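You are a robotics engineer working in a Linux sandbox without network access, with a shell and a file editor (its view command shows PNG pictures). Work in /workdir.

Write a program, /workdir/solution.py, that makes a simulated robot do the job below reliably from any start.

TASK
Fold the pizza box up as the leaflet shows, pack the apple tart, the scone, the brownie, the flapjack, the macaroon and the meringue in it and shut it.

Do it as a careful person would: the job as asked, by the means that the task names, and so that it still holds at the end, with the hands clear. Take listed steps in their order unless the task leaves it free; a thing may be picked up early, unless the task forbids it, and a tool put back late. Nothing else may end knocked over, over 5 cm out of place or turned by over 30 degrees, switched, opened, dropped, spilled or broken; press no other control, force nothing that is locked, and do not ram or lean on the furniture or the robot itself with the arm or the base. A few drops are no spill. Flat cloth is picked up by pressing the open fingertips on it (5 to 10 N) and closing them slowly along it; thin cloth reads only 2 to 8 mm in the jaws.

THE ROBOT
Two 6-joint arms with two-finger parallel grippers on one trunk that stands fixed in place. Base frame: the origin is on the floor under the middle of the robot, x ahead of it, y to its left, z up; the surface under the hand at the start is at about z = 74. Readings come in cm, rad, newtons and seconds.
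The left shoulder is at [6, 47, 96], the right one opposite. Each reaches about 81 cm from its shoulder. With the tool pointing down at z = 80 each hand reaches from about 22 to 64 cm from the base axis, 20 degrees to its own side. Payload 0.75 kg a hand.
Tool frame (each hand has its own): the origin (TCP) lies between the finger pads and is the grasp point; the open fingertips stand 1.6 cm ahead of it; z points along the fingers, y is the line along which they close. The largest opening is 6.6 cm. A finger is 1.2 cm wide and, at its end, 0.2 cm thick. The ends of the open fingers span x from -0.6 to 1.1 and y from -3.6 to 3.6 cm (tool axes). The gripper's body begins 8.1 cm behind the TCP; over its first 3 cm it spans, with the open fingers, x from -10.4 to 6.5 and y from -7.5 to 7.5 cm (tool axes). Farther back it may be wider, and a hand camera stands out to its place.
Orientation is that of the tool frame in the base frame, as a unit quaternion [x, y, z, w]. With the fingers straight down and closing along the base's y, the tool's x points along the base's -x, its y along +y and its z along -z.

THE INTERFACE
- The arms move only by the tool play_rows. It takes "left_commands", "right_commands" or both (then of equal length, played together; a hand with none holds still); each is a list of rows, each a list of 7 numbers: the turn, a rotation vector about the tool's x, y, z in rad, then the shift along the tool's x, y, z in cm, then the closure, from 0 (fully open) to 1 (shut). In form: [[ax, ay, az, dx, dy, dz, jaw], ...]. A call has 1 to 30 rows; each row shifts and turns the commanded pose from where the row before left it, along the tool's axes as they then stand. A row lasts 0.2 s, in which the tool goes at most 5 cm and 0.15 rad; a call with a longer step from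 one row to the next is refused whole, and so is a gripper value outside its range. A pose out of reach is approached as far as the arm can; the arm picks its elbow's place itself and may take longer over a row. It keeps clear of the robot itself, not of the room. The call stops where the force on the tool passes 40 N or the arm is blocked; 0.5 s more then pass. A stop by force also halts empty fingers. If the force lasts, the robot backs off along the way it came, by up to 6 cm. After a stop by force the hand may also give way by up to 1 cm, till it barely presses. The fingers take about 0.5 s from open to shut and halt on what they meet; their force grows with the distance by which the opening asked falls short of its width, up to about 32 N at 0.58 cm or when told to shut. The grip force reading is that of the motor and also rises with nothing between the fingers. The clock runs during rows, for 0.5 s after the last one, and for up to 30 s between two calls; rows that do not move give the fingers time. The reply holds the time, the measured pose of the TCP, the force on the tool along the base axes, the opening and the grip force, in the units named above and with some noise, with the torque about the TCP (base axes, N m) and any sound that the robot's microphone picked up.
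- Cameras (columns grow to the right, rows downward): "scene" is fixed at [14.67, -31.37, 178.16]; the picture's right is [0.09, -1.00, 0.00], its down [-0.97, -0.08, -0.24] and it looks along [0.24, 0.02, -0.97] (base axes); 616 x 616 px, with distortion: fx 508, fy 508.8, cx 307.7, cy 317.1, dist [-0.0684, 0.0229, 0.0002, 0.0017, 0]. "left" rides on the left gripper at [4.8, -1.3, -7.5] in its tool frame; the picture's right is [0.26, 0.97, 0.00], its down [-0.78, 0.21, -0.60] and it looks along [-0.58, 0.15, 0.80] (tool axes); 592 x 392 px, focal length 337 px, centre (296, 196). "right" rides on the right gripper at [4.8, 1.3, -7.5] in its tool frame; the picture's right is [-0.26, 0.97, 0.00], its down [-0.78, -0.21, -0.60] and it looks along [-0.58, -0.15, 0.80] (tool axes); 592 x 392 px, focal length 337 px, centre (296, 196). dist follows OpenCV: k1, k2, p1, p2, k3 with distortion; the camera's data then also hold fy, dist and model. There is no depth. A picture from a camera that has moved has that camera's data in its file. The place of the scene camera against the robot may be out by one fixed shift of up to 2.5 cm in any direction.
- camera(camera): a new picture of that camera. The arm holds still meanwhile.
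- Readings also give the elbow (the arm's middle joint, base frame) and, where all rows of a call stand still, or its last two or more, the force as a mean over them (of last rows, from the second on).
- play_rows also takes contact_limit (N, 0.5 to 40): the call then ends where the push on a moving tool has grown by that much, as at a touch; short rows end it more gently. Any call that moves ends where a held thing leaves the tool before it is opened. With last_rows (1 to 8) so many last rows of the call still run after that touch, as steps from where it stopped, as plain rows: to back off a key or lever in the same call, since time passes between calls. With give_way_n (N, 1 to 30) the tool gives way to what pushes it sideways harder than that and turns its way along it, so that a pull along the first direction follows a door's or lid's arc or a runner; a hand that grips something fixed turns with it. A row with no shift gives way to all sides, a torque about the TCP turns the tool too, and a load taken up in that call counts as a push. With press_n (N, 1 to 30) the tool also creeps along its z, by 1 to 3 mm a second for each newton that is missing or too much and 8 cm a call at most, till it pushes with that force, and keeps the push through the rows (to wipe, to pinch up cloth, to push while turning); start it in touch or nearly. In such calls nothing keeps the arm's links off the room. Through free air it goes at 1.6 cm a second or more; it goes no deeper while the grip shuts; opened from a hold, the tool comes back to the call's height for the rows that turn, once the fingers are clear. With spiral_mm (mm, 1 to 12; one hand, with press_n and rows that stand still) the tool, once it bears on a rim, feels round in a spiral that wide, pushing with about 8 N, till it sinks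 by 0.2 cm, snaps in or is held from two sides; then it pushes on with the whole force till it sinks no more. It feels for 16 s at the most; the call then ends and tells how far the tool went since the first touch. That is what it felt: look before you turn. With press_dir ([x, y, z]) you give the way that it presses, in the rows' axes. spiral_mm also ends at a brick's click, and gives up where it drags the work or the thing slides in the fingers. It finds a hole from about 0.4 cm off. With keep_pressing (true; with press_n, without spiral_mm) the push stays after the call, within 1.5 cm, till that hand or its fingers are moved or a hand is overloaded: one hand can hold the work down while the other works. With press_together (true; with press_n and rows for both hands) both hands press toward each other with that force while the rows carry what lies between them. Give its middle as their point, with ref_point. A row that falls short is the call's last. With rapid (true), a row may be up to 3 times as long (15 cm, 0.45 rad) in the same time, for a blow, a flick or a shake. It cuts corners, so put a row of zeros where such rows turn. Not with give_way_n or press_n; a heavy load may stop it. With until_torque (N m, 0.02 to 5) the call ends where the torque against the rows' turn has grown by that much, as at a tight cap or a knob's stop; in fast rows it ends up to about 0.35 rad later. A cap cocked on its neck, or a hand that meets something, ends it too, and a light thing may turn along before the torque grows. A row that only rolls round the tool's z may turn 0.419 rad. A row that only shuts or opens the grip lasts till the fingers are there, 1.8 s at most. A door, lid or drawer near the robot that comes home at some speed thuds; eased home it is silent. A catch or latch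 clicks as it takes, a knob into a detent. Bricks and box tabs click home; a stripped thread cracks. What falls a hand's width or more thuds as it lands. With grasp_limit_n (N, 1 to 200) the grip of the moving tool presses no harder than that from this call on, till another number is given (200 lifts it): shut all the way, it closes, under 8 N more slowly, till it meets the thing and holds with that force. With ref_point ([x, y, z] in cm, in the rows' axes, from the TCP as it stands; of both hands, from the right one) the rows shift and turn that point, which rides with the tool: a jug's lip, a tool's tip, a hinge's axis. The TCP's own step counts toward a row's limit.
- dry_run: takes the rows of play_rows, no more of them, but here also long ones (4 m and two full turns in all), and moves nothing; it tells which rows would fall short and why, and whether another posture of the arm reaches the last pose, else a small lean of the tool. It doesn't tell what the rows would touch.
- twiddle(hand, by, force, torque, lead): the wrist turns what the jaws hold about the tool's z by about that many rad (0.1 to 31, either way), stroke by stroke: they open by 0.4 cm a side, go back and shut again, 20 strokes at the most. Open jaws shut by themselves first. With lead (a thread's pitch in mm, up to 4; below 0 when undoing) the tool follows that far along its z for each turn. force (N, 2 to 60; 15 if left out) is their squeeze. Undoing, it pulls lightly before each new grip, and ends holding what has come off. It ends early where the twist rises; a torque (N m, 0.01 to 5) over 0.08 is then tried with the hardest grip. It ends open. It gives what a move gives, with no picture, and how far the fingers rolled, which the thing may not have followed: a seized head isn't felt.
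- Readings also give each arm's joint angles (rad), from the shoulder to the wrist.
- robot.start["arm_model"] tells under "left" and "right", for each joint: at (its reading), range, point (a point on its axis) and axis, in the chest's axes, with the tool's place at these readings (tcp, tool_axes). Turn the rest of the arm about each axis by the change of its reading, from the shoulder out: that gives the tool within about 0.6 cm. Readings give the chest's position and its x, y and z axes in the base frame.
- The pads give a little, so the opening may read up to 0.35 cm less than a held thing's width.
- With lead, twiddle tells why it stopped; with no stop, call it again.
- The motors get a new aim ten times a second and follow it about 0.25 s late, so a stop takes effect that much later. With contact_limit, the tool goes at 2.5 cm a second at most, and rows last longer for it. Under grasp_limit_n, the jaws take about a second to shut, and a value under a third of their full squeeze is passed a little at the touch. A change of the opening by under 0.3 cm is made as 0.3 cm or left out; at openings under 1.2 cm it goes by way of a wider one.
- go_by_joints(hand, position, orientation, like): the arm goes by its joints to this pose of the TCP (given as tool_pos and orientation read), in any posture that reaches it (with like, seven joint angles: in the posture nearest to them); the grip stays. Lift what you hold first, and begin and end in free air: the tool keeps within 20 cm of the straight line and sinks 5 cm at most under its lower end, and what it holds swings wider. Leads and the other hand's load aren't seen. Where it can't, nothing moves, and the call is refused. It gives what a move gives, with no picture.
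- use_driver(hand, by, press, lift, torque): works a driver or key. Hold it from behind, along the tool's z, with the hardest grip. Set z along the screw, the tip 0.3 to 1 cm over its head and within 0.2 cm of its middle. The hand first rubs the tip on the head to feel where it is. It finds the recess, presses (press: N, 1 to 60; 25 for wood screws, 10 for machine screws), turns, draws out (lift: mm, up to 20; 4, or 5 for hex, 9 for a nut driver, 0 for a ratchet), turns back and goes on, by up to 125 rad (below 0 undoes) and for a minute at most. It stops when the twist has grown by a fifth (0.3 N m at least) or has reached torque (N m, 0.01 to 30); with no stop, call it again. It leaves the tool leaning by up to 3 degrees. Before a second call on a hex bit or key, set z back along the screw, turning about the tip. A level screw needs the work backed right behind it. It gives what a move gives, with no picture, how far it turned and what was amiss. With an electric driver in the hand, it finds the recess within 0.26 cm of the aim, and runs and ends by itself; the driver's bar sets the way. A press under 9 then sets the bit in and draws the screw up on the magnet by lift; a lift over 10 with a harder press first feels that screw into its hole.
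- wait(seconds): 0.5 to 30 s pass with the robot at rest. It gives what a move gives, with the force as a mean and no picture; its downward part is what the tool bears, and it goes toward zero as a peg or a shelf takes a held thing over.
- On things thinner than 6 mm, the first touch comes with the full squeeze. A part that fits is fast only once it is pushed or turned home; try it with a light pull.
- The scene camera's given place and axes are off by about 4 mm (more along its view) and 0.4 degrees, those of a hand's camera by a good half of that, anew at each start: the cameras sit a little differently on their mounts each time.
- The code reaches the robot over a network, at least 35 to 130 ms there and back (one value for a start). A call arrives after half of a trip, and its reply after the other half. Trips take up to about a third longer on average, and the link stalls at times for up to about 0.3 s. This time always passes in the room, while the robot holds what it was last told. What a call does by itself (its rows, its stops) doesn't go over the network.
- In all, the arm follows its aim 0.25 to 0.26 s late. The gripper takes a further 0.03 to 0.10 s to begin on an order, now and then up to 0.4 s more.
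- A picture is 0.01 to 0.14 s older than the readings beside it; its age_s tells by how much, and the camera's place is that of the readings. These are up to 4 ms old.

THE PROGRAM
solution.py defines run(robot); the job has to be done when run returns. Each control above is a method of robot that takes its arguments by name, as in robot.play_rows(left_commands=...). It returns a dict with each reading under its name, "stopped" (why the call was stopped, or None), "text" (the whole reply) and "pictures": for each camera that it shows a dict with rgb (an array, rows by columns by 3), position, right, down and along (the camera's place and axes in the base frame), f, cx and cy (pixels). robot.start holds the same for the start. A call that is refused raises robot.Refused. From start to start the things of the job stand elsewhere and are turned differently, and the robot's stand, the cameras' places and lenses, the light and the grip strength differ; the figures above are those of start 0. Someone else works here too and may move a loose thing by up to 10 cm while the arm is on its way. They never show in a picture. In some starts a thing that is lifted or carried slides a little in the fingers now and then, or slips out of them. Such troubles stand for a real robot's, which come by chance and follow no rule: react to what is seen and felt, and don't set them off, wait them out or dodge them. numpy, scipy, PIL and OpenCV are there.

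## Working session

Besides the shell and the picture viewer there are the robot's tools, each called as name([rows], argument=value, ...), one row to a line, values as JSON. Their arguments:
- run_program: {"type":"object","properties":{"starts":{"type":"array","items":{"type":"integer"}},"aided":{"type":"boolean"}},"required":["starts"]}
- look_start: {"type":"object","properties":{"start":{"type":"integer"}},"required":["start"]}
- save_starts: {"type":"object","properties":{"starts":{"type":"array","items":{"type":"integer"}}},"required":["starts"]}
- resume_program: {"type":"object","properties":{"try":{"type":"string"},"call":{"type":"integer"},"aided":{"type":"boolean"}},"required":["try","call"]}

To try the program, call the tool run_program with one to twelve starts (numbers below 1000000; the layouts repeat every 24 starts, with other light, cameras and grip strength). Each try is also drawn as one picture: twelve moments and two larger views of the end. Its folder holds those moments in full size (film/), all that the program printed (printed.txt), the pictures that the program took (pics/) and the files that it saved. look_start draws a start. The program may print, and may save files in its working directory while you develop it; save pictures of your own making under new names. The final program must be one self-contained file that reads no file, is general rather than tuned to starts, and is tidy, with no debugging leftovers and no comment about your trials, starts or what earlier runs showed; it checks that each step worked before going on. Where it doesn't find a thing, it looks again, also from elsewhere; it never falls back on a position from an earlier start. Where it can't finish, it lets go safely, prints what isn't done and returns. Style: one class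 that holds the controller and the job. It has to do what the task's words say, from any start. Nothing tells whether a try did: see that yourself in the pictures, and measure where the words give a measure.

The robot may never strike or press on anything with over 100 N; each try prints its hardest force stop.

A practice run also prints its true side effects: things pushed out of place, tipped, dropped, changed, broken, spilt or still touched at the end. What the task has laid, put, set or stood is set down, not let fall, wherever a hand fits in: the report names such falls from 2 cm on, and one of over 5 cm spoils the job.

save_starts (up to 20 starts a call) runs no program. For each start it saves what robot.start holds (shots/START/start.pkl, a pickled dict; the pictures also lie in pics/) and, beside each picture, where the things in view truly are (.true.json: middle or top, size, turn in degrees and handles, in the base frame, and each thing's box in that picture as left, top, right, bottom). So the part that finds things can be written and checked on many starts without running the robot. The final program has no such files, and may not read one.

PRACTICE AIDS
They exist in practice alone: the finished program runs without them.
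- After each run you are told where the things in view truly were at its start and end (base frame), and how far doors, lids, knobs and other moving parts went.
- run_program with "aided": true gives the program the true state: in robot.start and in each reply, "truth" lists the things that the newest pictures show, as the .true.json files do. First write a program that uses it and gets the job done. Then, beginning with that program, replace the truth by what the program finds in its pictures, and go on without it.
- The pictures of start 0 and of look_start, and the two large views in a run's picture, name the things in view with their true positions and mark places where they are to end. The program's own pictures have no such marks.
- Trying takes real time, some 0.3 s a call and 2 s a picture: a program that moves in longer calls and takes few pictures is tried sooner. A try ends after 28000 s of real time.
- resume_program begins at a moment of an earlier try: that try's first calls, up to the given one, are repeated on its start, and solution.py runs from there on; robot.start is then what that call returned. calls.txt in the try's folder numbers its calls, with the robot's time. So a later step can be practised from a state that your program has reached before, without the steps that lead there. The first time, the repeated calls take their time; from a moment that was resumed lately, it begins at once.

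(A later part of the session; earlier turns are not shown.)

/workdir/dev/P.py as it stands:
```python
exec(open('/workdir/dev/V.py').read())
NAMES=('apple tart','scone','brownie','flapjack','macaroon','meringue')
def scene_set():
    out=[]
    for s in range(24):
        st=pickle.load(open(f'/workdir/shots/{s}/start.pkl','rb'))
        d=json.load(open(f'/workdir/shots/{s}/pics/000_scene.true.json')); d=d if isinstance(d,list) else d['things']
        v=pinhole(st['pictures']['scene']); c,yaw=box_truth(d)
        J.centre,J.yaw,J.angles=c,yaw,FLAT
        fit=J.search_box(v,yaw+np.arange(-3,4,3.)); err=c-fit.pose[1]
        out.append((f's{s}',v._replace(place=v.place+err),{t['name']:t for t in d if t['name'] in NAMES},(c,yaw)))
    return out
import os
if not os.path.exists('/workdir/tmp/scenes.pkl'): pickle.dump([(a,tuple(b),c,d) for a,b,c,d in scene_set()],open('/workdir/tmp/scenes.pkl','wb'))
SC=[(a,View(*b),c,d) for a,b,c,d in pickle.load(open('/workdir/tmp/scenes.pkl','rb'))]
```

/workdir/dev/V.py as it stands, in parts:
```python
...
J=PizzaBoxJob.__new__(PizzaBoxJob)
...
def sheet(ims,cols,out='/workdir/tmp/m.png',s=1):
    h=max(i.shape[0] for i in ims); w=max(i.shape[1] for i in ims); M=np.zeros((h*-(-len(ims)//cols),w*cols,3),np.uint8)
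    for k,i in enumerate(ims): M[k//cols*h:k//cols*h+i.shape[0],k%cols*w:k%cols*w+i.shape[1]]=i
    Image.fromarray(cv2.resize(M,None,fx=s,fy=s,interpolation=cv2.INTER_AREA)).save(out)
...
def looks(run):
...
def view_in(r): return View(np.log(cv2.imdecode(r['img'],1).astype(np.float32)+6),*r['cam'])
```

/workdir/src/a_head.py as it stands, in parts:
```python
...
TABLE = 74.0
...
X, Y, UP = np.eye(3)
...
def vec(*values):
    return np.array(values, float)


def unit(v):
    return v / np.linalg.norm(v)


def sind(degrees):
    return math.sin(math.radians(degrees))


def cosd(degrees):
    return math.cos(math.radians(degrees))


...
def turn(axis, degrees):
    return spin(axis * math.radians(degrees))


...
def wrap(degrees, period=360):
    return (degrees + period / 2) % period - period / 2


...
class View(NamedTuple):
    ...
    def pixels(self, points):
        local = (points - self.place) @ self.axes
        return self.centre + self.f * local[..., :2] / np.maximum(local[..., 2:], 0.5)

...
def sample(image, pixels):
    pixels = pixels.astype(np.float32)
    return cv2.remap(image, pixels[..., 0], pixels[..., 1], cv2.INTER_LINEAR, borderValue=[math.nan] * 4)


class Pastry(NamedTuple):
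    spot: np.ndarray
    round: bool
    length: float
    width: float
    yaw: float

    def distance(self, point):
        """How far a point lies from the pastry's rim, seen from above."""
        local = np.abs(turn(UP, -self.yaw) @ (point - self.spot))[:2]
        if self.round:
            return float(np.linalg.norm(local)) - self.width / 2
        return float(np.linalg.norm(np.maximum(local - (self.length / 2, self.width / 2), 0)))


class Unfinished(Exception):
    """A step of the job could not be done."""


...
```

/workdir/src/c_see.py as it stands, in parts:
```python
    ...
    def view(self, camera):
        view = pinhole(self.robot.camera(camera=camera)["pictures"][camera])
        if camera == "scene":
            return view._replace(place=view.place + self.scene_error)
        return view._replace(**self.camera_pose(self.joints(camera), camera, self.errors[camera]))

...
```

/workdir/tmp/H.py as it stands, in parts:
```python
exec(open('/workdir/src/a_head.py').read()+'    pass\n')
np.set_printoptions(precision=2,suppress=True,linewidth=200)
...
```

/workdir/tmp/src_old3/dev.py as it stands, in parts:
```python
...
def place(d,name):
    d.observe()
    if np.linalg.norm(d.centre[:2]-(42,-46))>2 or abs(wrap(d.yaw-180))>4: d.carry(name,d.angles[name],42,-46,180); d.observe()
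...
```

```bash
cd /workdir; cp -r src tmp/src_old6; python3 - <<'E'
import re
p='/workdir/src/a_head.py'; s=open(p).read()
a=s.index('class Pastry(NamedTuple):'); b=s.index('class Unfinished')
s=s[:a]+'''class Kind(NamedTuple):
    """A pastry's size, and its colour against the table's: the logarithms of its brightness, red / green and green / blue."""
    round: bool
    length: float
    width: float
    height: float
    colour: tuple


KINDS = {
    "apple tart": Kind(True, 4.6, 4.6, 1.8, (-0.7, 0.68, 0.55)),
    "scone": Kind(True, 4.3, 4.3, 2.5, (-0.1, 0.34, 0.63)),
    "brownie": Kind(False, 4.0, 4.0, 2.1, (-0.85, 0.4, 0.2)),
    "flapjack": Kind(False, 5.2, 3.0, 1.9, (0.0, 0.2, 0.72)),
    "macaroon": Kind(True, 4.2, 4.2, 2.5, (0.38, 0.03, 0.13)),
    "meringue": Kind(True, 4.2, 4.2, 2.5, (0.25, 0.15, 0.0)),
}
BACKDROPS = {"marble": (0, 0, 0), "shade": (-0.6, 0, 0), "robot": (-1.3, 0, 0), "finger": (-2.0, 0.03, 0.03),
             "paper": (-0.05, 0.15, 0.31), "shaded paper": (-0.6, 0.19, 0.35), "card": (0.17, 0.09, 0.23)}


class Pastry(NamedTuple):
    kind: Kind
    spot: np.ndarray
    yaw: float = 0.0
    score: float = 0.0

    def rim(self):
        """Points round the pastry, from its middle."""
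        if self.kind.round:
            return np.array([turn(UP, angle) @ X * self.kind.width / 2 for angle in range(0, 360, 15)])
        return np.array([turn(UP, self.yaw) @ vec(x * self.kind.length, y * self.kind.width, 0) / 2 for x in (1, -1) for y in (1, -1)])

    def distance(self, point):
        """How far a point lies from the pastry's rim, seen from above."""
        local = np.abs(turn(UP, -self.yaw) @ (point - self.spot))[:2]
        if self.kind.round:
            return float(np.linalg.norm(local)) - self.kind.width / 2
        return float(np.linalg.norm(np.maximum(local - (self.kind.length / 2, self.kind.width / 2), 0)))


'''+s[b:]
open(p,'w').write(s)
E
cat > src/e_pack.py <<'E'

    # ---------------------------------------------------------------- seeing the pastries

    def likeness(self, view):
        """For each pixel, how likely it is to show each kind of pastry."""
        colours = view.colours[::3, ::3].reshape(-1, 3)
        colours = colours[colours.mean(1) > np.percentile(colours.mean(1), 85) - 0.9]
        warmth = colours[:, 0] - colours[:, 2]
        red, green, blue = np.moveaxis(view.colours - np.median(colours[warmth < np.percentile(warmth, 25)], axis=0), -1, 0)
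        tones, odds = np.dstack([(red + green + blue) / 3, red - green, green - blue]), []
        for colour in np.float32([*(kind.colour for kind in KINDS.values()), *BACKDROPS.values()]):
            spread = np.float32((0.22, 0.035, 0.04)) + np.abs(colour) * np.float32((0.2, 0.14, 0.14))
            odds.append((1 + np.sum(((tones - colour) / spread) ** 2, axis=-1) / 8) ** -6)
        return dict(zip(KINDS, np.array(odds) / np.sum(odds, axis=0)))

    def match_pastry(self, view, likeness, pastry, ground, cell):
        """The place on a grid at which the pastry's outline is best filled with its colour and has none of it around."""
        middle = np.dstack([ground, np.full(ground.shape[:2], pastry.spot[2] + pastry.kind.height / 2)])
        half, slant = round(4.6 / cell), (pastry.spot - view.place) / (view.place - pastry.spot)[2]
        rim = np.concatenate([pastry.rim() + slant * pastry.kind.height * part for part in (-0.4, 0.4)])
        inside = np.zeros((2 * half + 1, 2 * half + 1), np.uint8)
        cv2.fillConvexPoly(inside, cv2.convexHull(np.int32((rim[:, 1::-1] / cell + half) * 16)), 1, shift=4)
        around = (ndimage.distance_transform_edt(1 - inside) * cell < 0.8) - inside
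        scores = cv2.matchTemplate(np.nan_to_num(sample(likeness, view.pixels(middle))),
                                   np.float32(inside / inside.sum() - around / around.sum()), cv2.TM_CCORR)
        best = np.unravel_index(scores.argmax(), scores.shape)
        return pastry._replace(spot=vec(*ground[best[0] + half, best[1] + half], pastry.spot[2]), score=float(scores.max()))

    def spot_pastries(self, view, names=KINDS):
        """Those of the named pastries that a picture shows."""
        def grid(corner, far_corner, cell):
            return np.stack(np.meshgrid(*(np.arange(low, high, cell) for low, high in zip(corner, far_corner)), indexing="ij"), -1), cell

        likeness, found = self.likeness(view), {}
        for name in names:
            kind = KINDS[name]
            above = Pastry(kind._replace(round=True, width=(kind.width + kind.length) / 2), vec(*view.place[:2], TABLE))
            rough = self.match_pastry(view, likeness[name], above, *grid((19, -75), (76, 35), 0.3))
            window = grid(rough.spot[:2] - 6, rough.spot[:2] + 6, 0.1)
            yaws = (0,) if kind.round else range(0, 90 if kind.width == kind.length else 180, 3)
            best = max((self.match_pastry(view, likeness[name], Pastry(kind, rough.spot, yaw), *window) for yaw in yaws),
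                       key=lambda pastry: pastry.score)
            if best.score > 0.0:
                found[name] = best
        return found
E
cat > tmp/p4.py <<'E'
exec(open('/workdir/dev/P.py').read())
HS=[(r['id'][4:],view_in(r),r['things'],r['box']) for r in looks('080') if r.get('kind')=='pre']
ims=[]
for id,v,T,_ in SC+HS:
    t0=time.time(); F=J.spot_pastries(v); txt=''
    for n in NAMES:
        if n not in F: txt+=' '*26; continue
        p=F[n]
        if n not in T: txt+=f' | ? {p.score:.2f}'.ljust(24); continue
        e=(p.spot-vec(*T[n]['centre']))[:2]
        txt+=(f' |{e[0]:5.1f}{e[1]:5.1f} {p.score:.2f}'+('' if p.kind.round else f" {wrap(p.yaw-T[n]['yaw'],90 if n=='brownie' else 180):3.0f}"))
    print(id.ljust(11),txt,f'{time.time()-t0:.1f}')
E
python3 tmp/p4.py
```

```text
s0           | -0.1 -0.2 0.50 | -0.1  0.1 0.47 |  0.2  0.3 0.71   3 |  0.0  0.1 0.56   0 |  0.0 -0.2 0.51 | -0.2 -0.2 0.75 0.3
s1           |  0.2 -0.0 0.62 |  0.2  0.3 0.67 |  0.5  0.2 0.70   1 |  0.2  0.1 0.29  -3 | 22.1-28.8 0.21 | -0.1 -0.3 0.77 0.3
s2           | -0.1 -0.0 0.49 |  0.0  0.1 0.23 | -0.1  0.1 0.72  -2 | -0.1  0.2 0.46   2 |  0.5  0.2 0.51 | -0.3 -0.1 0.66 0.3
s3           | -0.3  0.1 0.58 | -0.2  0.3 0.74 |  0.2  0.5 0.73  -1 |  0.1  0.5 0.50   4 | 14.7-14.5 0.37 | -0.1 -0.2 0.73 0.3
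s4           | -0.4  0.1 0.53 | -0.2  0.1 0.23 | -0.2  0.3 0.75  -3 | -0.2  0.2 0.45  -2 | -0.2 -0.0 0.51 | -0.4 -0.1 0.59 0.3
s5           |  0.0 -0.2 0.82 | 10.6 -4.1 0.45 |  0.4  0.6 0.53   3 |  0.1  0.2 0.20  -1 | -0.2 -0.0 0.29 | -0.3 -0.0 0.65 0.3
s6           | -0.1 -0.0 0.56 | -0.1  0.2 0.71 |  0.3  0.2 0.76   5 | -0.1  0.3 0.57  10 | 13.4-28.1 0.42 |  0.2 -0.1 0.71 0.3
s7           | -0.2 -0.1 0.62 | -0.1  0.2 0.67 |  0.4  0.1 0.69  -2 |  0.3  0.2 0.54   0 |  0.4 -0.1 0.44 |  0.0 -0.2 0.67 0.3
s8           | -0.1  0.2 0.57 | -0.1  0.2 0.49 |  0.1 -0.0 0.75   1 | -0.3 -0.0 0.41   7 |  0.1  0.1 0.51 |  0.1 -0.0 0.47 0.3
s9           |  0.0  0.1 0.61 |  0.2  0.2 0.83 |  0.3  0.2 0.83   1 |  0.3  0.1 0.60  -1 |  0.1 -0.1 0.63 |  0.0 -0.2 0.85 0.3
s10          |  0.1 -0.0 0.78 |  0.0  0.5 0.60 |  0.2  0.8 0.60   4 |  0.3  0.6 0.21   5 |  6.0-56.1 0.17 |  0.4 -0.1 0.43 0.3
s11          |  0.0 -0.2 0.46 |  0.0 -0.0 0.74 |  0.2  0.2 0.67   4 |  0.4  0.4 0.46   2 | 11.6-47.6 0.36 | -0.5 -0.1 0.67 0.3
s12          |  0.3 -0.0 0.77 |  0.2  0.5 0.65 |  0.4  0.6 0.54  -3 | -0.7  1.7 0.11  60 | -0.1 -0.1 0.17 |  0.3 -0.2 0.38 0.3
s13          |  0.2 -0.1 0.75 |  0.3  0.3 0.74 |  0.2  0.3 0.66 -10 |  0.2  0.3 0.60   0 |  0.2 -0.0 0.44 | -0.3 -0.2 0.64 0.3
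s14          | -0.3 -0.0 0.68 | -0.1  0.2 0.77 |  0.2  0.4 0.68  -4 |  0.1  0.5 0.26  10 | 24.7 -4.5 0.29 |  0.2  0.3 0.64 0.3
s15          | -0.1 -0.3 0.75 |  0.0  0.2 0.61 |  0.1  0.5 0.72   1 |  0.1  0.4 0.31  -2 |  5.2-18.3 0.35 | -0.3 -0.0 0.66 0.3
s16          |  0.4  0.3 0.58 |  0.1  0.5 0.67 |  0.3  0.2 0.73  -2 |  0.3  1.3 0.27  12 |  0.5  0.8 0.50 |  0.0 -0.9 0.68 0.3
s17          | -0.4  0.1 0.52 | -0.2  0.1 0.70 | -0.2  0.3 0.69  -5 |-10.0  8.6 0.05 -33 | -0.2  0.5 0.52 |-28.2 29.2 0.05 0.3
s18          |  0.0  0.2 0.57 |  0.0  0.1 0.29 |  0.3  0.2 0.73   1 |  0.2  0.6 0.50   8 |  0.3 -0.1 0.51 |  0.1 -0.0 0.51 0.3
s19          | -0.2 -0.4 0.66 |  0.0 -0.0 0.71 |  0.0  0.1 0.74   9 |  0.1  0.1 0.38   1 | 13.2-22.3 0.29 |  0.1 -0.2 0.09 0.3
s20          |  0.3 -0.0 0.56 |  0.2  0.1 0.71 |  0.6  0.1 0.72  -1 |  0.2  0.2 0.49  -3 |  0.5  0.1 0.60 |  0.3 -0.2 0.78 0.3
s21          | -0.1 -0.2 0.66 |  0.1  0.2 0.68 |  0.4  0.4 0.73  -4 |  0.2  0.3 0.61   1 |  0.3  0.2 0.33 | -0.3 -0.2 0.78 0.3
s22          | -0.1  0.1 0.56 |  0.0  0.2 0.43 |  0.0  0.1 0.78   4 | -0.1  0.2 0.37   4 |  0.3  0.1 0.52 |  0.0  0.1 0.53 0.3
s23          |  0.0  0.3 0.35 |  0.0  0.4 0.31 |  0.0  0.3 0.77   2 |  0.0  0.6 0.56   6 | -0.1 -0.1 0.64 | -0.3 -0.1 0.46 0.3
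start16#9    |  0.0 -0.0 0.65 |  0.1  0.1 0.67 |  1.4  0.9 0.60   1 |-15.3 -0.6 0.05 -87 |  2.0  1.0 0.28 | -2.1 -0.3 0.15 0.2
start16#10   | 14.3  8.8 0.29 |  0.1  0.1 0.71 |  0.8  0.8 0.64   1 |  0.5  0.9 0.27  18 |  0.9  0.3 0.28 | -0.0 -0.5 0.46 0.2
start16#11   | 15.9  6.2 0.16 |  6.4 -0.8 0.25 |  1.0  0.5 0.40 -44 |  0.4  0.5 0.44   0 |-17.4  0.7 0.30 | -0.8  0.0 0.50 0.2
start16#12   | 14.5  8.6 0.26 | 11.1 -0.5 0.13 |  0.3  0.5 0.67   1 |  1.5  0.1 0.14   0 | -0.1  0.1 0.44 |-13.2 26.7 0.02 0.2
start16#13   | 15.9  8.1 0.06 | 11.0 -0.1 0.11 | 18.0-18.7 0.42 -14 |  1.8  1.9 0.10  78 | 10.4-28.6 0.50 | -0.3 -0.2 0.68 0.2
start2#9     | -0.2  0.1 0.52 |  0.2  0.2 0.39 |  1.2  0.8 0.61   1 |  0.5  1.0 0.28  23 |  1.2  0.6 0.30 |-30.4 11.0 0.04 0.2
start2#10    | -0.1  0.2 0.59 |  4.0 12.3 0.07 |  1.5  0.4 0.44  -8 |  1.9  1.2 0.10  -4 | -2.3 -4.7 0.25 |  5.2 39.7 0.06 0.2
start2#11    |  0.7 -0.3 0.29 | 11.2  2.5 0.12 |  0.1  0.3 0.54   4 |  0.2  0.2 0.52  -1 |  0.3  0.2 0.36 | -0.0 -0.6 0.42 0.2
start2#12    |  7.6 -3.7 0.22 | 13.1  3.1 0.05 |  0.9  0.8 0.65   1 |  0.6  0.4 0.29   5 |  0.7  0.2 0.39 |-10.4 11.7 0.03 0.2
start2#13    | 16.5 -5.4 0.05 | 24.1 -5.1 0.00 | 22.3  9.4 0.47  34 |  8.0  4.3 0.00  62 |  0.1  0.7 0.13 | -0.4 -0.2 0.55 0.2
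start5#9     | -0.1 -0.2 0.55 |  0.1  0.2 0.78 | -0.0  0.1 0.64   0 |  0.2  0.1 0.53  -1 |-30.4  7.0 0.11 | -1.4 -0.3 0.09 0.2
start5#10    |  0.1 -0.1 0.55 |  1.4 10.3 0.14 | 14.4 -2.0 0.37  12 | -9.5 14.5 0.05  11 |-32.7 21.3 0.10 | -1.7  1.9 0.20 0.2
start5#11    | 22.8-14.1 0.00 | 11.2 -4.3 0.12 | -3.1  3.1 0.16   6 |  0.1  0.2 0.68   2 |  0.1  0.1 0.66 | -0.4 -0.3 0.66 0.2
start5#12    | 10.1 -0.8 0.09 |  8.9 11.1 0.02 |  0.2  0.2 0.75   0 |  8.8  7.1 0.01 -70 |-21.9 25.9 0.06 | -0.1  0.1 0.59 0.2
start5#13    |  9.9 -1.5 0.13 | 14.4  0.8 0.01 | -0.0  0.1 0.70   0 |  9.4  7.3 0.01 -73 |  0.1  0.0 0.49 | -0.1  0.0 0.71 0.2
start5#14    | 22.7  3.6 0.00 | 20.6  2.5 0.01 | 13.1  5.1 0.55  -9 | 10.2  6.9 0.00 -73 |  0.2  0.1 0.28 | 20.6-16.4 0.24 0.2
```

```bash
cd /workdir; cat > tmp/p5.py <<'E'
exec(open('/workdir/dev/P.py').read())
HS=[(r['id'][4:],view_in(r),r['things'],r['box']) for r in looks('080') if r.get('kind')=='pre']
D={a[0]:a for a in SC+HS}
COL=np.array([(255,0,0),(255,140,0),(0,120,255),(255,255,0),(255,255,255),(255,0,255)],float)
ims=[]
for id in sys.argv[1:]:
    _,v,T,_=D[id]; L=J.likeness(v)
    m=np.einsum('kij,kc->ijc',np.array(list(L.values())),COL); im=np.exp(v.colours)-6
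    if '#' in id:
        pair=[cv2.resize(a,None,fx=0.65,fy=0.65,interpolation=cv2.INTER_AREA) for a in (im,m)]
    else:
        g=np.stack([*np.meshgrid(np.arange(72,21,-0.2),np.arange(22,-55,-0.2),indexing='ij')],-1); px=v.pixels(np.dstack([g,np.full(g.shape[:2],75.2)]))
        pair=[np.nan_to_num(sample(np.float32(a),px)) for a in (im,m)]
    ims+=[np.clip(a,0,255).astype(np.uint8) for a in pair]
sheet(ims,4)
E
python3 tmp/p5.py s2 s3 s10 s14 s15 s23 'start16#11' 'start2#9' 'start5#14' 'start16#13'
```

```text
(no output)
```

View /workdir/tmp/m.png

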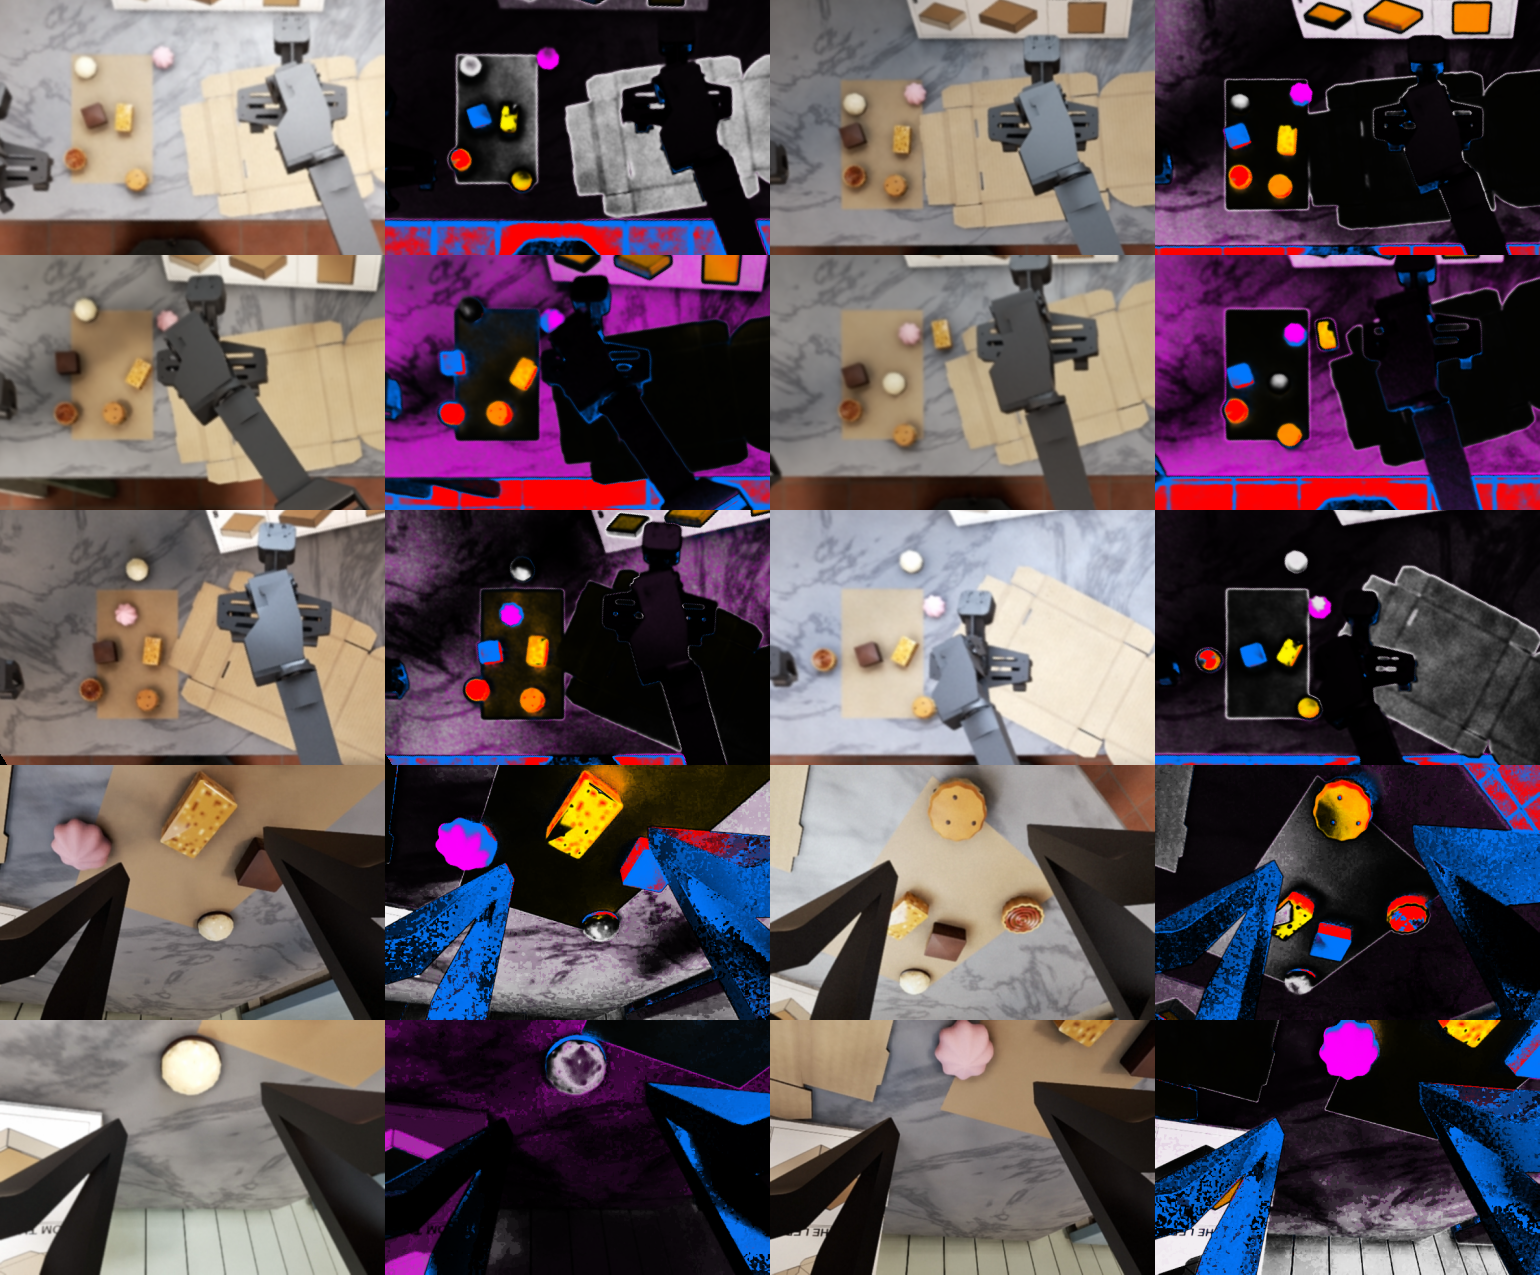

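```bash
cd /workdir; python3 - <<'E'
p='/workdir/src/a_head.py'; s=open(p).read()
a=s.index('class Kind(NamedTuple):'); b=s.index('    def distance(self, point):')
s=s[:a]+'''class Kind(NamedTuple):
    """A pastry's shape and its colour: the logarithms of its brightness, red / green and green / blue against the table's."""
    round: bool
    length: float
    width: float
    rim_height: float
    colour: tuple


KINDS = {
    "apple tart": Kind(True, 4.5, 4.5, 1.7, (-0.6, 0.66, 0.54)),
    "scone": Kind(True, 4.2, 4.2, 1.9, (0.05, 0.33, 0.6)),
    "brownie": Kind(False, 3.9, 3.9, 2.0, (-0.6, 0.4, 0.2)),
    "flapjack": Kind(False, 5.2, 3.0, 1.8, (0.15, 0.2, 0.66)),
    "macaroon": Kind(True, 4.1, 4.1, 1.0, (0.45, 0.03, 0.14)),
    "meringue": Kind(True, 4.1, 4.1, 1.0, (0.35, 0.15, 0.0)),
}


class Pastry(NamedTuple):
    kind: Kind
    spot: np.ndarray
    yaw: float = 0.0
    score: float = 0.0

    def rim(self):
        """Points round the pastry, from its middle, each with the heading of its outward normal."""
        _, length, width = self.kind[:3]
        if self.kind.round:
            return [(turn(UP, out) @ X * width / 2, out) for out in range(0, 360, 15)]
        return [(turn(UP, self.yaw + out) @ vec(deep / 2, wide * part, 0), self.yaw + out) for part in np.linspace(-0.38, 0.38, 6)
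                for out, deep, wide in ((0, length, width), (90, width, length), (180, length, width), (270, width, length))]

'''+s[b:]
open(p,'w').write(s)
E
cat > src/e_pack.py <<'E'

    # ---------------------------------------------------------------- seeing the pastries

    def tone_map(self, view, near, radius, height, cell):
        """The picture laid flat at a height, as the logarithms of brightness, red / green and green / blue."""
        steps = np.arange(-round(radius / cell), round(radius / cell) + 1) * cell
        ground = near + np.stack([*np.meshgrid(steps, steps, indexing="ij"), np.full((len(steps),) * 2, height)], axis=-1)
        red, green, blue = np.moveaxis(sample(view.colours, view.pixels(ground)), -1, 0)
        tones = np.dstack([(red + green + blue) / 3, red - green, green - blue])
        tones[(ground[..., 0] < 22) | (ground[..., 0] > 71) | ((ground - view.place) @ view.axes[:, 2] < 1)] = math.nan
        return cv2.GaussianBlur(tones, (3, 3), 0.7)

    def table_tone(self, view):
        tones = self.tone_map(view, vec(46, -15, TABLE), 45, 0, 0.5).reshape(-1, 3)
        tones = tones[tones[:, 0] > np.nanpercentile(tones[:, 0], 90) - 0.6]
        warmth = tones[:, 1] + tones[:, 2]
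        return np.median(tones[warmth < np.percentile(warmth, 20) + 0.12], axis=0) * (0, 1, 1)

    def match_pastry(self, view, table, kind, near, radius, cell, yaws):
        """The pastry within radius of a place that fits the picture best, by its outline and its colour."""
        tones, margin = self.tone_map(view, near, radius + 3.6, kind.rim_height, cell), round(3.6 / cell)
        size = len(tones) - 2 * margin
        slopes = np.nan_to_num(np.gradient(tones / np.float32((1.0, 0.4, 0.45)), cell, axis=(0, 1)))
        edges = [np.tanh(np.linalg.norm(slopes[0] * cosd(out) + slopes[1] * sind(out), axis=-1) / 0.6) for out in range(0, 180, 15)]
        edges = [cv2.GaussianBlur(edge - 0.5 * edges[number - 6], (0, 0), 0.1 / cell) for number, edge in enumerate(edges)]

        def mean_at(points):
            return np.mean([layer[x:x + size, y:y + size] for layer, point in points
                            for x, y in [np.round(point[:2] / cell).astype(int) + margin]], axis=0)

        rim, smooth = Pastry(kind._replace(round=True), near).rim(), cv2.blur(np.nan_to_num(tones - table), (3, 3))
        seen = mean_at((smooth, point * part) for point, _ in rim[::2] for part in (0.3, 0.65))
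        seen[..., 0] -= mean_at((smooth[..., 0], 3.4 * unit(point)) for point, _ in rim)
        tint = vec(0, *kind.colour[1:])
        gap, way = seen - kind.colour, unit(tint)
        misfit = (gap[..., 0] / 0.3) ** 2 + (gap @ way / (0.06 + 0.2 * tint @ way)) ** 2 + (gap @ np.cross(X, way) / (0.05 + 0.07 * tint @ way)) ** 2
        found = []
        for yaw in yaws:
            scores = mean_at((edges[round(out / 15) % 12], point) for point, out in Pastry(kind, near, yaw).rim()) / (1 + (misfit / 7) ** 2)
            best = np.unravel_index(scores.argmax(), scores.shape)
            found.append(Pastry(kind, near + vec(*np.subtract(best, size // 2) * cell, 0), yaw, float(scores.max())))
        return max(found, key=lambda pastry: pastry.score)

    def spot_pastry(self, view, name, near, radius):
        """The named pastry as a picture shows it within radius of a place, or None."""
        kind, table = KINDS[name], self.table_tone(view)
        rough = self.match_pastry(view, table, kind, near, radius, 0.2, (0,) if kind.round else range(0, 180, 10))
        best = self.match_pastry(view, table, kind, rough.spot, 0.5, 0.07, (0,) if kind.round else rough.yaw + np.arange(-8, 9, 2))
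        return best._replace(score=rough.score) if rough.score > 0.0 else None
E
cat > tmp/p4.py <<'E'
exec(open('/workdir/dev/P.py').read())
HS=[(r['id'][4:],view_in(r),r['things'],r['box']) for r in looks('080') if r.get('kind')=='pre']
for id,v,T,_ in SC+HS:
    t0=time.time(); txt=''
    for n in NAMES:
        c=vec(*T[n]['centre'][:2],TABLE) if n in T else None
        p=J.spot_pastry(v,n,vec(46,-10,TABLE),32) if '#' not in id else J.spot_pastry(v,n,c+vec(1,-1,0),5) if n in T else None
        w=18+4*(not KINDS[n].round)
        if p is None: txt+=' |'.ljust(w); continue
        if n not in T: txt+=f' | ? {p.score:.2f}'.ljust(w); continue
        e=(p.spot-c)[:2]
        txt+=(f' |{e[0]:5.1f}{e[1]:5.1f} {p.score:.2f}'+('' if p.kind.round else f" {wrap(p.yaw-T[n]['yaw'],90 if n=='brownie' else 180):3.0f}")).ljust(w)
    print(id.ljust(11),txt,f'{time.time()-t0:.1f}')
E
python3 tmp/p4.py
```

```text
s0           | -0.2 -0.4 0.78  |  0.1  0.0 0.73  |  0.0  0.0 0.77   2  |  0.0 -0.0 0.73   2  |  0.1 -0.0 0.72  | -0.1  0.0 0.68  0.5
s1           |  0.0  0.0 0.86  |  0.0  0.1 0.76  |  0.1 -0.0 0.73   0  |  0.0  0.1 0.73  -2  |  0.2 -0.9 0.50  |  0.1 -0.0 0.70  0.4
s2           | -0.1 -0.2 0.77  |  0.1  0.0 0.73  | -0.0 -0.1 0.69   2  | -0.1  0.0 0.61   3  |  0.0 -0.0 0.63  | -0.0 -0.1 0.49  0.4
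s3           | -0.2 -0.3 0.79  |  0.0  0.2 0.77  | -0.1  0.2 0.74   1  |  0.0  0.0 0.71   2  |  0.1  0.1 0.79  | -0.0  0.1 0.71  0.4
s4           | -0.5 -0.1 0.76  | -0.1 -0.1 0.76  | -0.2  0.1 0.76   1  | -0.2 -0.1 0.70   2  | -0.2  0.0 0.70  | -0.3  0.1 0.70  0.4
s5           | -0.2 -0.2 0.78  |  0.0  0.1 0.79  | -0.1  0.0 0.74  -1  | -0.1  0.0 0.71  -3  | -0.1  0.0 0.78  | -0.1  0.2 0.75  0.4
s6           | -0.1 -0.2 0.74  | -0.1  0.1 0.82  |  0.1  0.0 0.80   1  |  0.1 -0.0 0.76   0  |  0.1  0.1 0.78  |  0.0  0.0 0.67  0.4
s7           | -0.2 -0.2 0.74  |  0.2  0.1 0.74  |  0.0  0.1 0.75   2  |  0.1  0.0 0.70   0  |  0.1 -0.1 0.78  |  0.1 -0.1 0.73  0.4
s8           | -0.1  0.3 0.82  | -0.0  0.3 0.75  |  0.0  0.2 0.76   0  | -0.0  0.0 0.65   1  |  0.1  0.1 0.74  | -0.1  0.1 0.62  0.4
s9           | -0.3  0.1 0.72  |  0.2  0.1 0.81  |  0.3  0.1 0.75  -2  |  0.2 -0.0 0.72  -1  |  0.3  0.0 0.82  |  0.1  0.0 0.69  0.4
s10          | -0.3 -0.2 0.78  | -0.1  0.1 0.74  | -0.1  0.2 0.77  -3  | -0.0  0.1 0.70   1  | -0.0  0.3 0.77  |  0.2  0.3 0.65  0.4
s11          | -0.3 -0.3 0.81  | -0.1 -0.1 0.78  | -0.2 -0.1 0.78   1  |  0.2  0.0 0.71   2  | -0.2  0.0 0.79  | -0.2  0.1 0.75  0.4
s12          |  0.0 -0.3 0.72  |  0.2  0.5 0.76  |  0.1  0.1 0.73  -1  | -8.3  3.0 0.48  72  |  0.1  0.2 0.79  |  0.5  0.1 0.41  0.4
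s13          | -0.1 -0.3 0.78  |  0.1  0.0 0.81  | -0.1  0.1 0.74  -1  |  0.0  0.1 0.69   2  | -0.0  0.1 0.80  | -0.2  0.0 0.77  0.4
s14          | -0.3 -0.4 0.76  | -0.1 -0.1 0.77  | -0.1  0.1 0.74   1  | -0.1 -0.1 0.73   4  | -0.1  0.1 0.80  | -0.0  0.1 0.72  0.4
s15          | -0.3 -0.3 0.78  | -0.1 -0.0 0.80  | -0.2  0.1 0.71   2  |  0.0  0.0 0.71   1  | -0.2  0.0 0.73  | -0.2 -0.1 0.72  0.4
s16          |  0.1  0.1 0.73  |  0.2  0.4 0.72  |  0.2  0.1 0.73  -2  | -0.0  0.1 0.66  -3  |  0.2 -0.2 0.58  |  0.2  0.2 0.67  0.4
s17          | -0.5 -0.2 0.79  | -0.3 -0.2 0.77  | -0.4  0.1 0.79   0  |-11.2  8.3 0.51  63  | -0.3  0.2 0.73  |-12.5 28.3 0.45  0.4
s18          |  0.1 -0.0 0.73  |  0.3  0.0 0.70  |  0.2  0.0 0.76   0  |  0.2  0.1 0.67   0  |  0.2  0.0 0.75  |  0.2  0.1 0.64  0.4
s19          | -0.5 -0.3 0.77  | -0.2 -0.1 0.80  | -0.2 -0.1 0.75  -1  |  0.1 -0.2 0.66  -3  | -0.3 -0.1 0.83  |  0.9 -2.9 0.49  0.4
s20          |  0.1  0.0 0.78  |  0.3  0.0 0.80  |  0.3 -0.1 0.68   3  |  0.3 -0.0 0.67  -2  |  0.4 -0.2 0.84  |  0.2 -0.1 0.72  0.4
s21          | -0.3 -0.1 0.78  |  0.1  0.0 0.74  | -0.0  0.1 0.70   1  | -0.1  0.0 0.67   1  | -0.1  0.1 0.80  | -0.1  0.1 0.72  0.4
s22          | -0.3 -0.1 0.77  | -0.1  0.1 0.74  | -0.1 -0.2 0.71   4  | -0.1  0.0 0.50   4  | -0.0  0.1 0.59  | -0.1  0.2 0.46  0.4
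s23          |  0.1 -0.1 0.80  |  0.0  0.1 0.77  |  0.0  0.1 0.76   1  |  0.0  0.2 0.72   1  |  0.1  0.1 0.72  | -0.0  0.0 0.56  0.4
start16#9    |  0.7  0.3 0.36  |  0.0  0.1 0.71  |  0.1  0.0 0.75  -2  |  1.8 -0.8 0.21  85  | -1.4 -0.1 0.40  |  3.7  2.7 0.26  0.1
start16#10   |  6.4  2.8 0.07  |  0.1  0.1 0.71  |  0.0  0.1 0.77   0  | -0.9  0.1 0.52   5  |  0.7  0.5 0.56  | -2.1  0.2 0.32  0.1
start16#11   |  6.6  3.6 0.00  |  5.3 -2.3 0.15  |  0.7 -1.1 0.44 -30  | -0.0  0.1 0.72  -1  |  0.5  0.5 0.58  |  0.0  0.0 0.58  0.1
start16#12   |                 |  5.5  4.6 0.04  | -0.1  0.1 0.72   0  |  2.3  3.9 0.20  49  |  1.0  0.7 0.45  | -2.5  3.9 0.09  0.1
start16#13   |                 |                 |  0.5 -1.9 0.32   0  |  1.2  0.6 0.25 -89  | -1.5  1.5 0.30  |  0.7  0.7 0.22  0.1
start2#9     |  0.0 -0.1 0.72  |  0.2  0.2 0.56  |  0.0 -0.0 0.59   0  | -2.5  0.0 0.53  11  |  0.9  0.5 0.43  |  2.7  0.4 0.27  0.1
start2#10    |  0.2  0.1 0.45  |  6.6  4.6 0.00  | -1.6 -0.4 0.51  -8  | -2.6  3.5 0.19 -71  |  5.5  1.7 0.28  |                 0.1
start2#11    |  6.6 -4.7 0.16  |  6.4  4.6 0.00  | -0.1  0.0 0.47   0  |  0.1  0.2 0.58  -1  |  0.5  0.4 0.55  | -1.3  0.2 0.56  0.1
start2#12    |  5.9  4.6 0.14  |                 |  0.1  0.1 0.69   0  |  2.1  1.7 0.23 -61  |  1.0  0.6 0.43  |  5.6  3.2 0.08  0.1
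start2#13    |                 |                 |  6.1 -1.2 0.09   2  |  6.3  4.1 0.05  29  |  5.4 -0.9 0.27  |  0.3  0.2 0.52  0.1
start5#9     |  0.0 -1.5 0.64  |  0.1  0.1 0.69  | -0.2 -0.1 0.74  -1  | -0.1 -0.1 0.63  -3  |  6.6  3.9 0.18  |  2.3 -3.2 0.23  0.1
start5#10    |  0.3  0.1 0.52  |  3.9  4.1 0.02  | -1.6 -0.3 0.48  13  |  2.6  4.3 0.00 -47  |                 | -0.7  1.1 0.33  0.1
start5#11    |  6.6 -4.8 0.06  |  6.1 -3.1 0.06  | -2.5 -5.8 0.28  35  | -0.0  0.1 0.67  -1  | -1.5 -0.1 0.50  | -0.1  0.2 0.71  0.1
start5#12    |  6.1 -1.2 0.04  |                 |  1.0 -0.1 0.29   1  |  4.8  4.3 0.02  89  | -1.9  4.2 0.08  | -1.9 -0.4 0.15  0.1
start5#13    |  5.7  0.9 0.02  |                 |  5.0  3.4 0.24  17  |  4.7  2.2 0.09   9  | -1.4 -0.1 0.54  |  0.2  0.3 0.49  0.1
start5#14    |                 |                 |  6.6 -5.6 0.01 -35  |  6.6  4.6 0.00  43  |  0.1  0.1 0.70  |  4.7 -4.2 0.09  0.1
```

```bash
cd /workdir; cat > tmp/p6.py <<'E'
exec(open('/workdir/dev/P.py').read())
HS=[(r['id'][4:],view_in(r),r['things'],r['box']) for r in looks('080') if r.get('kind')=='pre']
for n in NAMES:
    k0=KINDS[n]
    for dw in (-0.9,-0.7,-0.5,-0.3,-0.15,0,0.15,0.3):
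        k=k0._replace(length=k0.length+dw,width=k0.width+dw); R={0:[],1:[]}
        for id,v,T,_ in SC[::2]+HS:
            if n not in T: continue
            c=vec(*T[n]['centre'][:2],TABLE)
            px=v.pixels(c+UP*1.5+np.array([p for p,_ in Pastry(k0,c).rim()])*1.2)
            if '#' in id and (px.min()<3 or px[:,1].max()>200 or px[:,0].min()<190 or px[:,0].max()>410): continue
            p=J.match_pastry(v,J.table_tone(v),k,c,0.7,0.07,(0,) if k.round else T[n]['yaw']+np.arange(-4,5,2))
            w=unit((c-v.place)*(1,1,0))
            R['#' in id].append((p.score,(p.spot-c)@w,np.linalg.norm(p.spot-c)))
        print(n,round(k.width,2),[(len(R[i]),np.round(np.median(R[i],0),2).tolist()) for i in (0,1) if R[i]])
E
python3 tmp/p6.py
```

```text
apple tart 3.6 [(12, [0.73, 0.06, 0.22]), (2, [0.58, 0.43, 0.46])]
apple tart 3.8 [(12, [0.75, 0.07, 0.18]), (2, [0.59, 0.33, 0.37])]
apple tart 4.0 [(12, [0.76, 0.05, 0.23]), (2, [0.59, 0.31, 0.33])]
apple tart 4.2 [(12, [0.74, 0.08, 0.25]), (2, [0.59, 0.28, 0.3])]
apple tart 4.35 [(12, [0.74, -0.16, 0.27]), (2, [0.57, 0.21, 0.25])]
apple tart 4.5 [(12, [0.76, -0.26, 0.28]), (2, [0.54, 0.21, 0.25])]
apple tart 4.65 [(12, [0.76, -0.3, 0.32]), (2, [0.5, 0.21, 0.28])]
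apple tart 4.8 [(12, [0.75, -0.32, 0.33]), (2, [0.47, 0.16, 0.25])]
scone 3.3 [(12, [0.54, 0.2, 0.38]), (3, [0.41, 0.33, 0.58])]
scone 3.5 [(12, [0.62, 0.14, 0.24]), (3, [0.44, 0.22, 0.49])]
scone 3.7 [(12, [0.69, 0.18, 0.24]), (3, [0.49, 0.15, 0.16])]
scone 3.9 [(12, [0.73, 0.18, 0.22]), (3, [0.59, 0.15, 0.16])]
scone 4.05 [(12, [0.74, 0.16, 0.22]), (3, [0.6, 0.2, 0.22])]
scone 4.2 [(12, [0.76, 0.03, 0.16]), (3, [0.61, 0.2, 0.22])]
scone 4.35 [(12, [0.77, -0.04, 0.16]), (3, [0.59, 0.2, 0.2])]
scone 4.5 [(12, [0.78, -0.11, 0.23]), (3, [0.58, 0.15, 0.16])]
brownie 3.0 [(12, [0.48, 0.49, 0.59]), (2, [0.44, -0.34, 0.63])]
brownie 3.2 [(12, [0.51, -0.03, 0.27]), (2, [0.44, -0.42, 0.68])]
brownie 3.4 [(12, [0.62, -0.04, 0.16]), (2, [0.43, -0.14, 0.42])]
brownie 3.6 [(12, [0.72, 0.0, 0.15]), (2, [0.5, 0.14, 0.21])]
brownie 3.75 [(12, [0.76, 0.01, 0.16]), (2, [0.6, 0.07, 0.13])]
brownie 3.9 [(12, [0.78, 0.03, 0.2]), (2, [0.67, 0.07, 0.13])]
brownie 4.05 [(12, [0.77, 0.08, 0.2]), (2, [0.67, -0.0, 0.11])]
brownie 4.2 [(12, [0.76, -0.02, 0.23]), (2, [0.65, -0.05, 0.11])]
flapjack 2.1 [(12, [0.52, 0.2, 0.58]), (1, [0.52, -0.07, 0.69])]
flapjack 2.3 [(12, [0.55, 0.22, 0.35]), (1, [0.53, 0.1, 0.45])]
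flapjack 2.5 [(12, [0.58, 0.13, 0.16]), (1, [0.55, 0.17, 0.36])]
flapjack 2.7 [(12, [0.63, 0.01, 0.14]), (1, [0.59, 0.05, 0.07])]
flapjack 2.85 [(12, [0.66, -0.0, 0.1]), (1, [0.63, 0.04, 0.07])]
flapjack 3.0 [(12, [0.69, -0.02, 0.13]), (1, [0.65, 0.04, 0.07])]
flapjack 3.15 [(12, [0.7, 0.03, 0.12]), (1, [0.65, -0.05, 0.07])]
flapjack 3.3 [(12, [0.7, 0.07, 0.18]), (1, [0.66, -0.2, 0.2])]
macaroon 3.2 [(12, [0.49, -0.15, 0.6]), (2, [0.34, -0.45, 0.8])]
macaroon 3.4 [(12, [0.52, -0.08, 0.48]), (2, [0.38, -0.24, 0.74])]
macaroon 3.6 [(12, [0.59, 0.26, 0.35]), (2, [0.42, -0.29, 0.69])]
macaroon 3.8 [(12, [0.67, 0.15, 0.18]), (2, [0.45, -0.35, 0.62])]
macaroon 3.95 [(12, [0.71, 0.12, 0.18]), (2, [0.46, 0.54, 0.55])]
macaroon 4.1 [(12, [0.75, 0.07, 0.18]), (2, [0.49, -0.36, 0.46])]
macaroon 4.25 [(12, [0.77, 0.07, 0.18]), (2, [0.5, -0.37, 0.43])]
macaroon 4.4 [(12, [0.76, 0.07, 0.18]), (2, [0.53, -0.4, 0.44])]
meringue 3.2 [(12, [0.51, 0.3, 0.56]), (3, [0.32, 0.88, 0.9])]
meringue 3.4 [(12, [0.55, 0.37, 0.42]), (3, [0.33, 0.85, 0.85])]
meringue 3.6 [(12, [0.59, 0.25, 0.29]), (3, [0.38, 0.63, 0.65])]
meringue 3.8 [(12, [0.63, 0.16, 0.19]), (3, [0.45, 0.5, 0.51])]
meringue 3.95 [(12, [0.64, 0.1, 0.2]), (3, [0.48, 0.5, 0.51])]
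meringue 4.1 [(12, [0.65, 0.07, 0.18]), (3, [0.51, 0.38, 0.38])]
meringue 4.25 [(12, [0.66, 0.03, 0.2]), (3, [0.53, 0.33, 0.38])]
meringue 4.4 [(12, [0.66, 0.0, 0.21]), (3, [0.54, 0.34, 0.35])]
```

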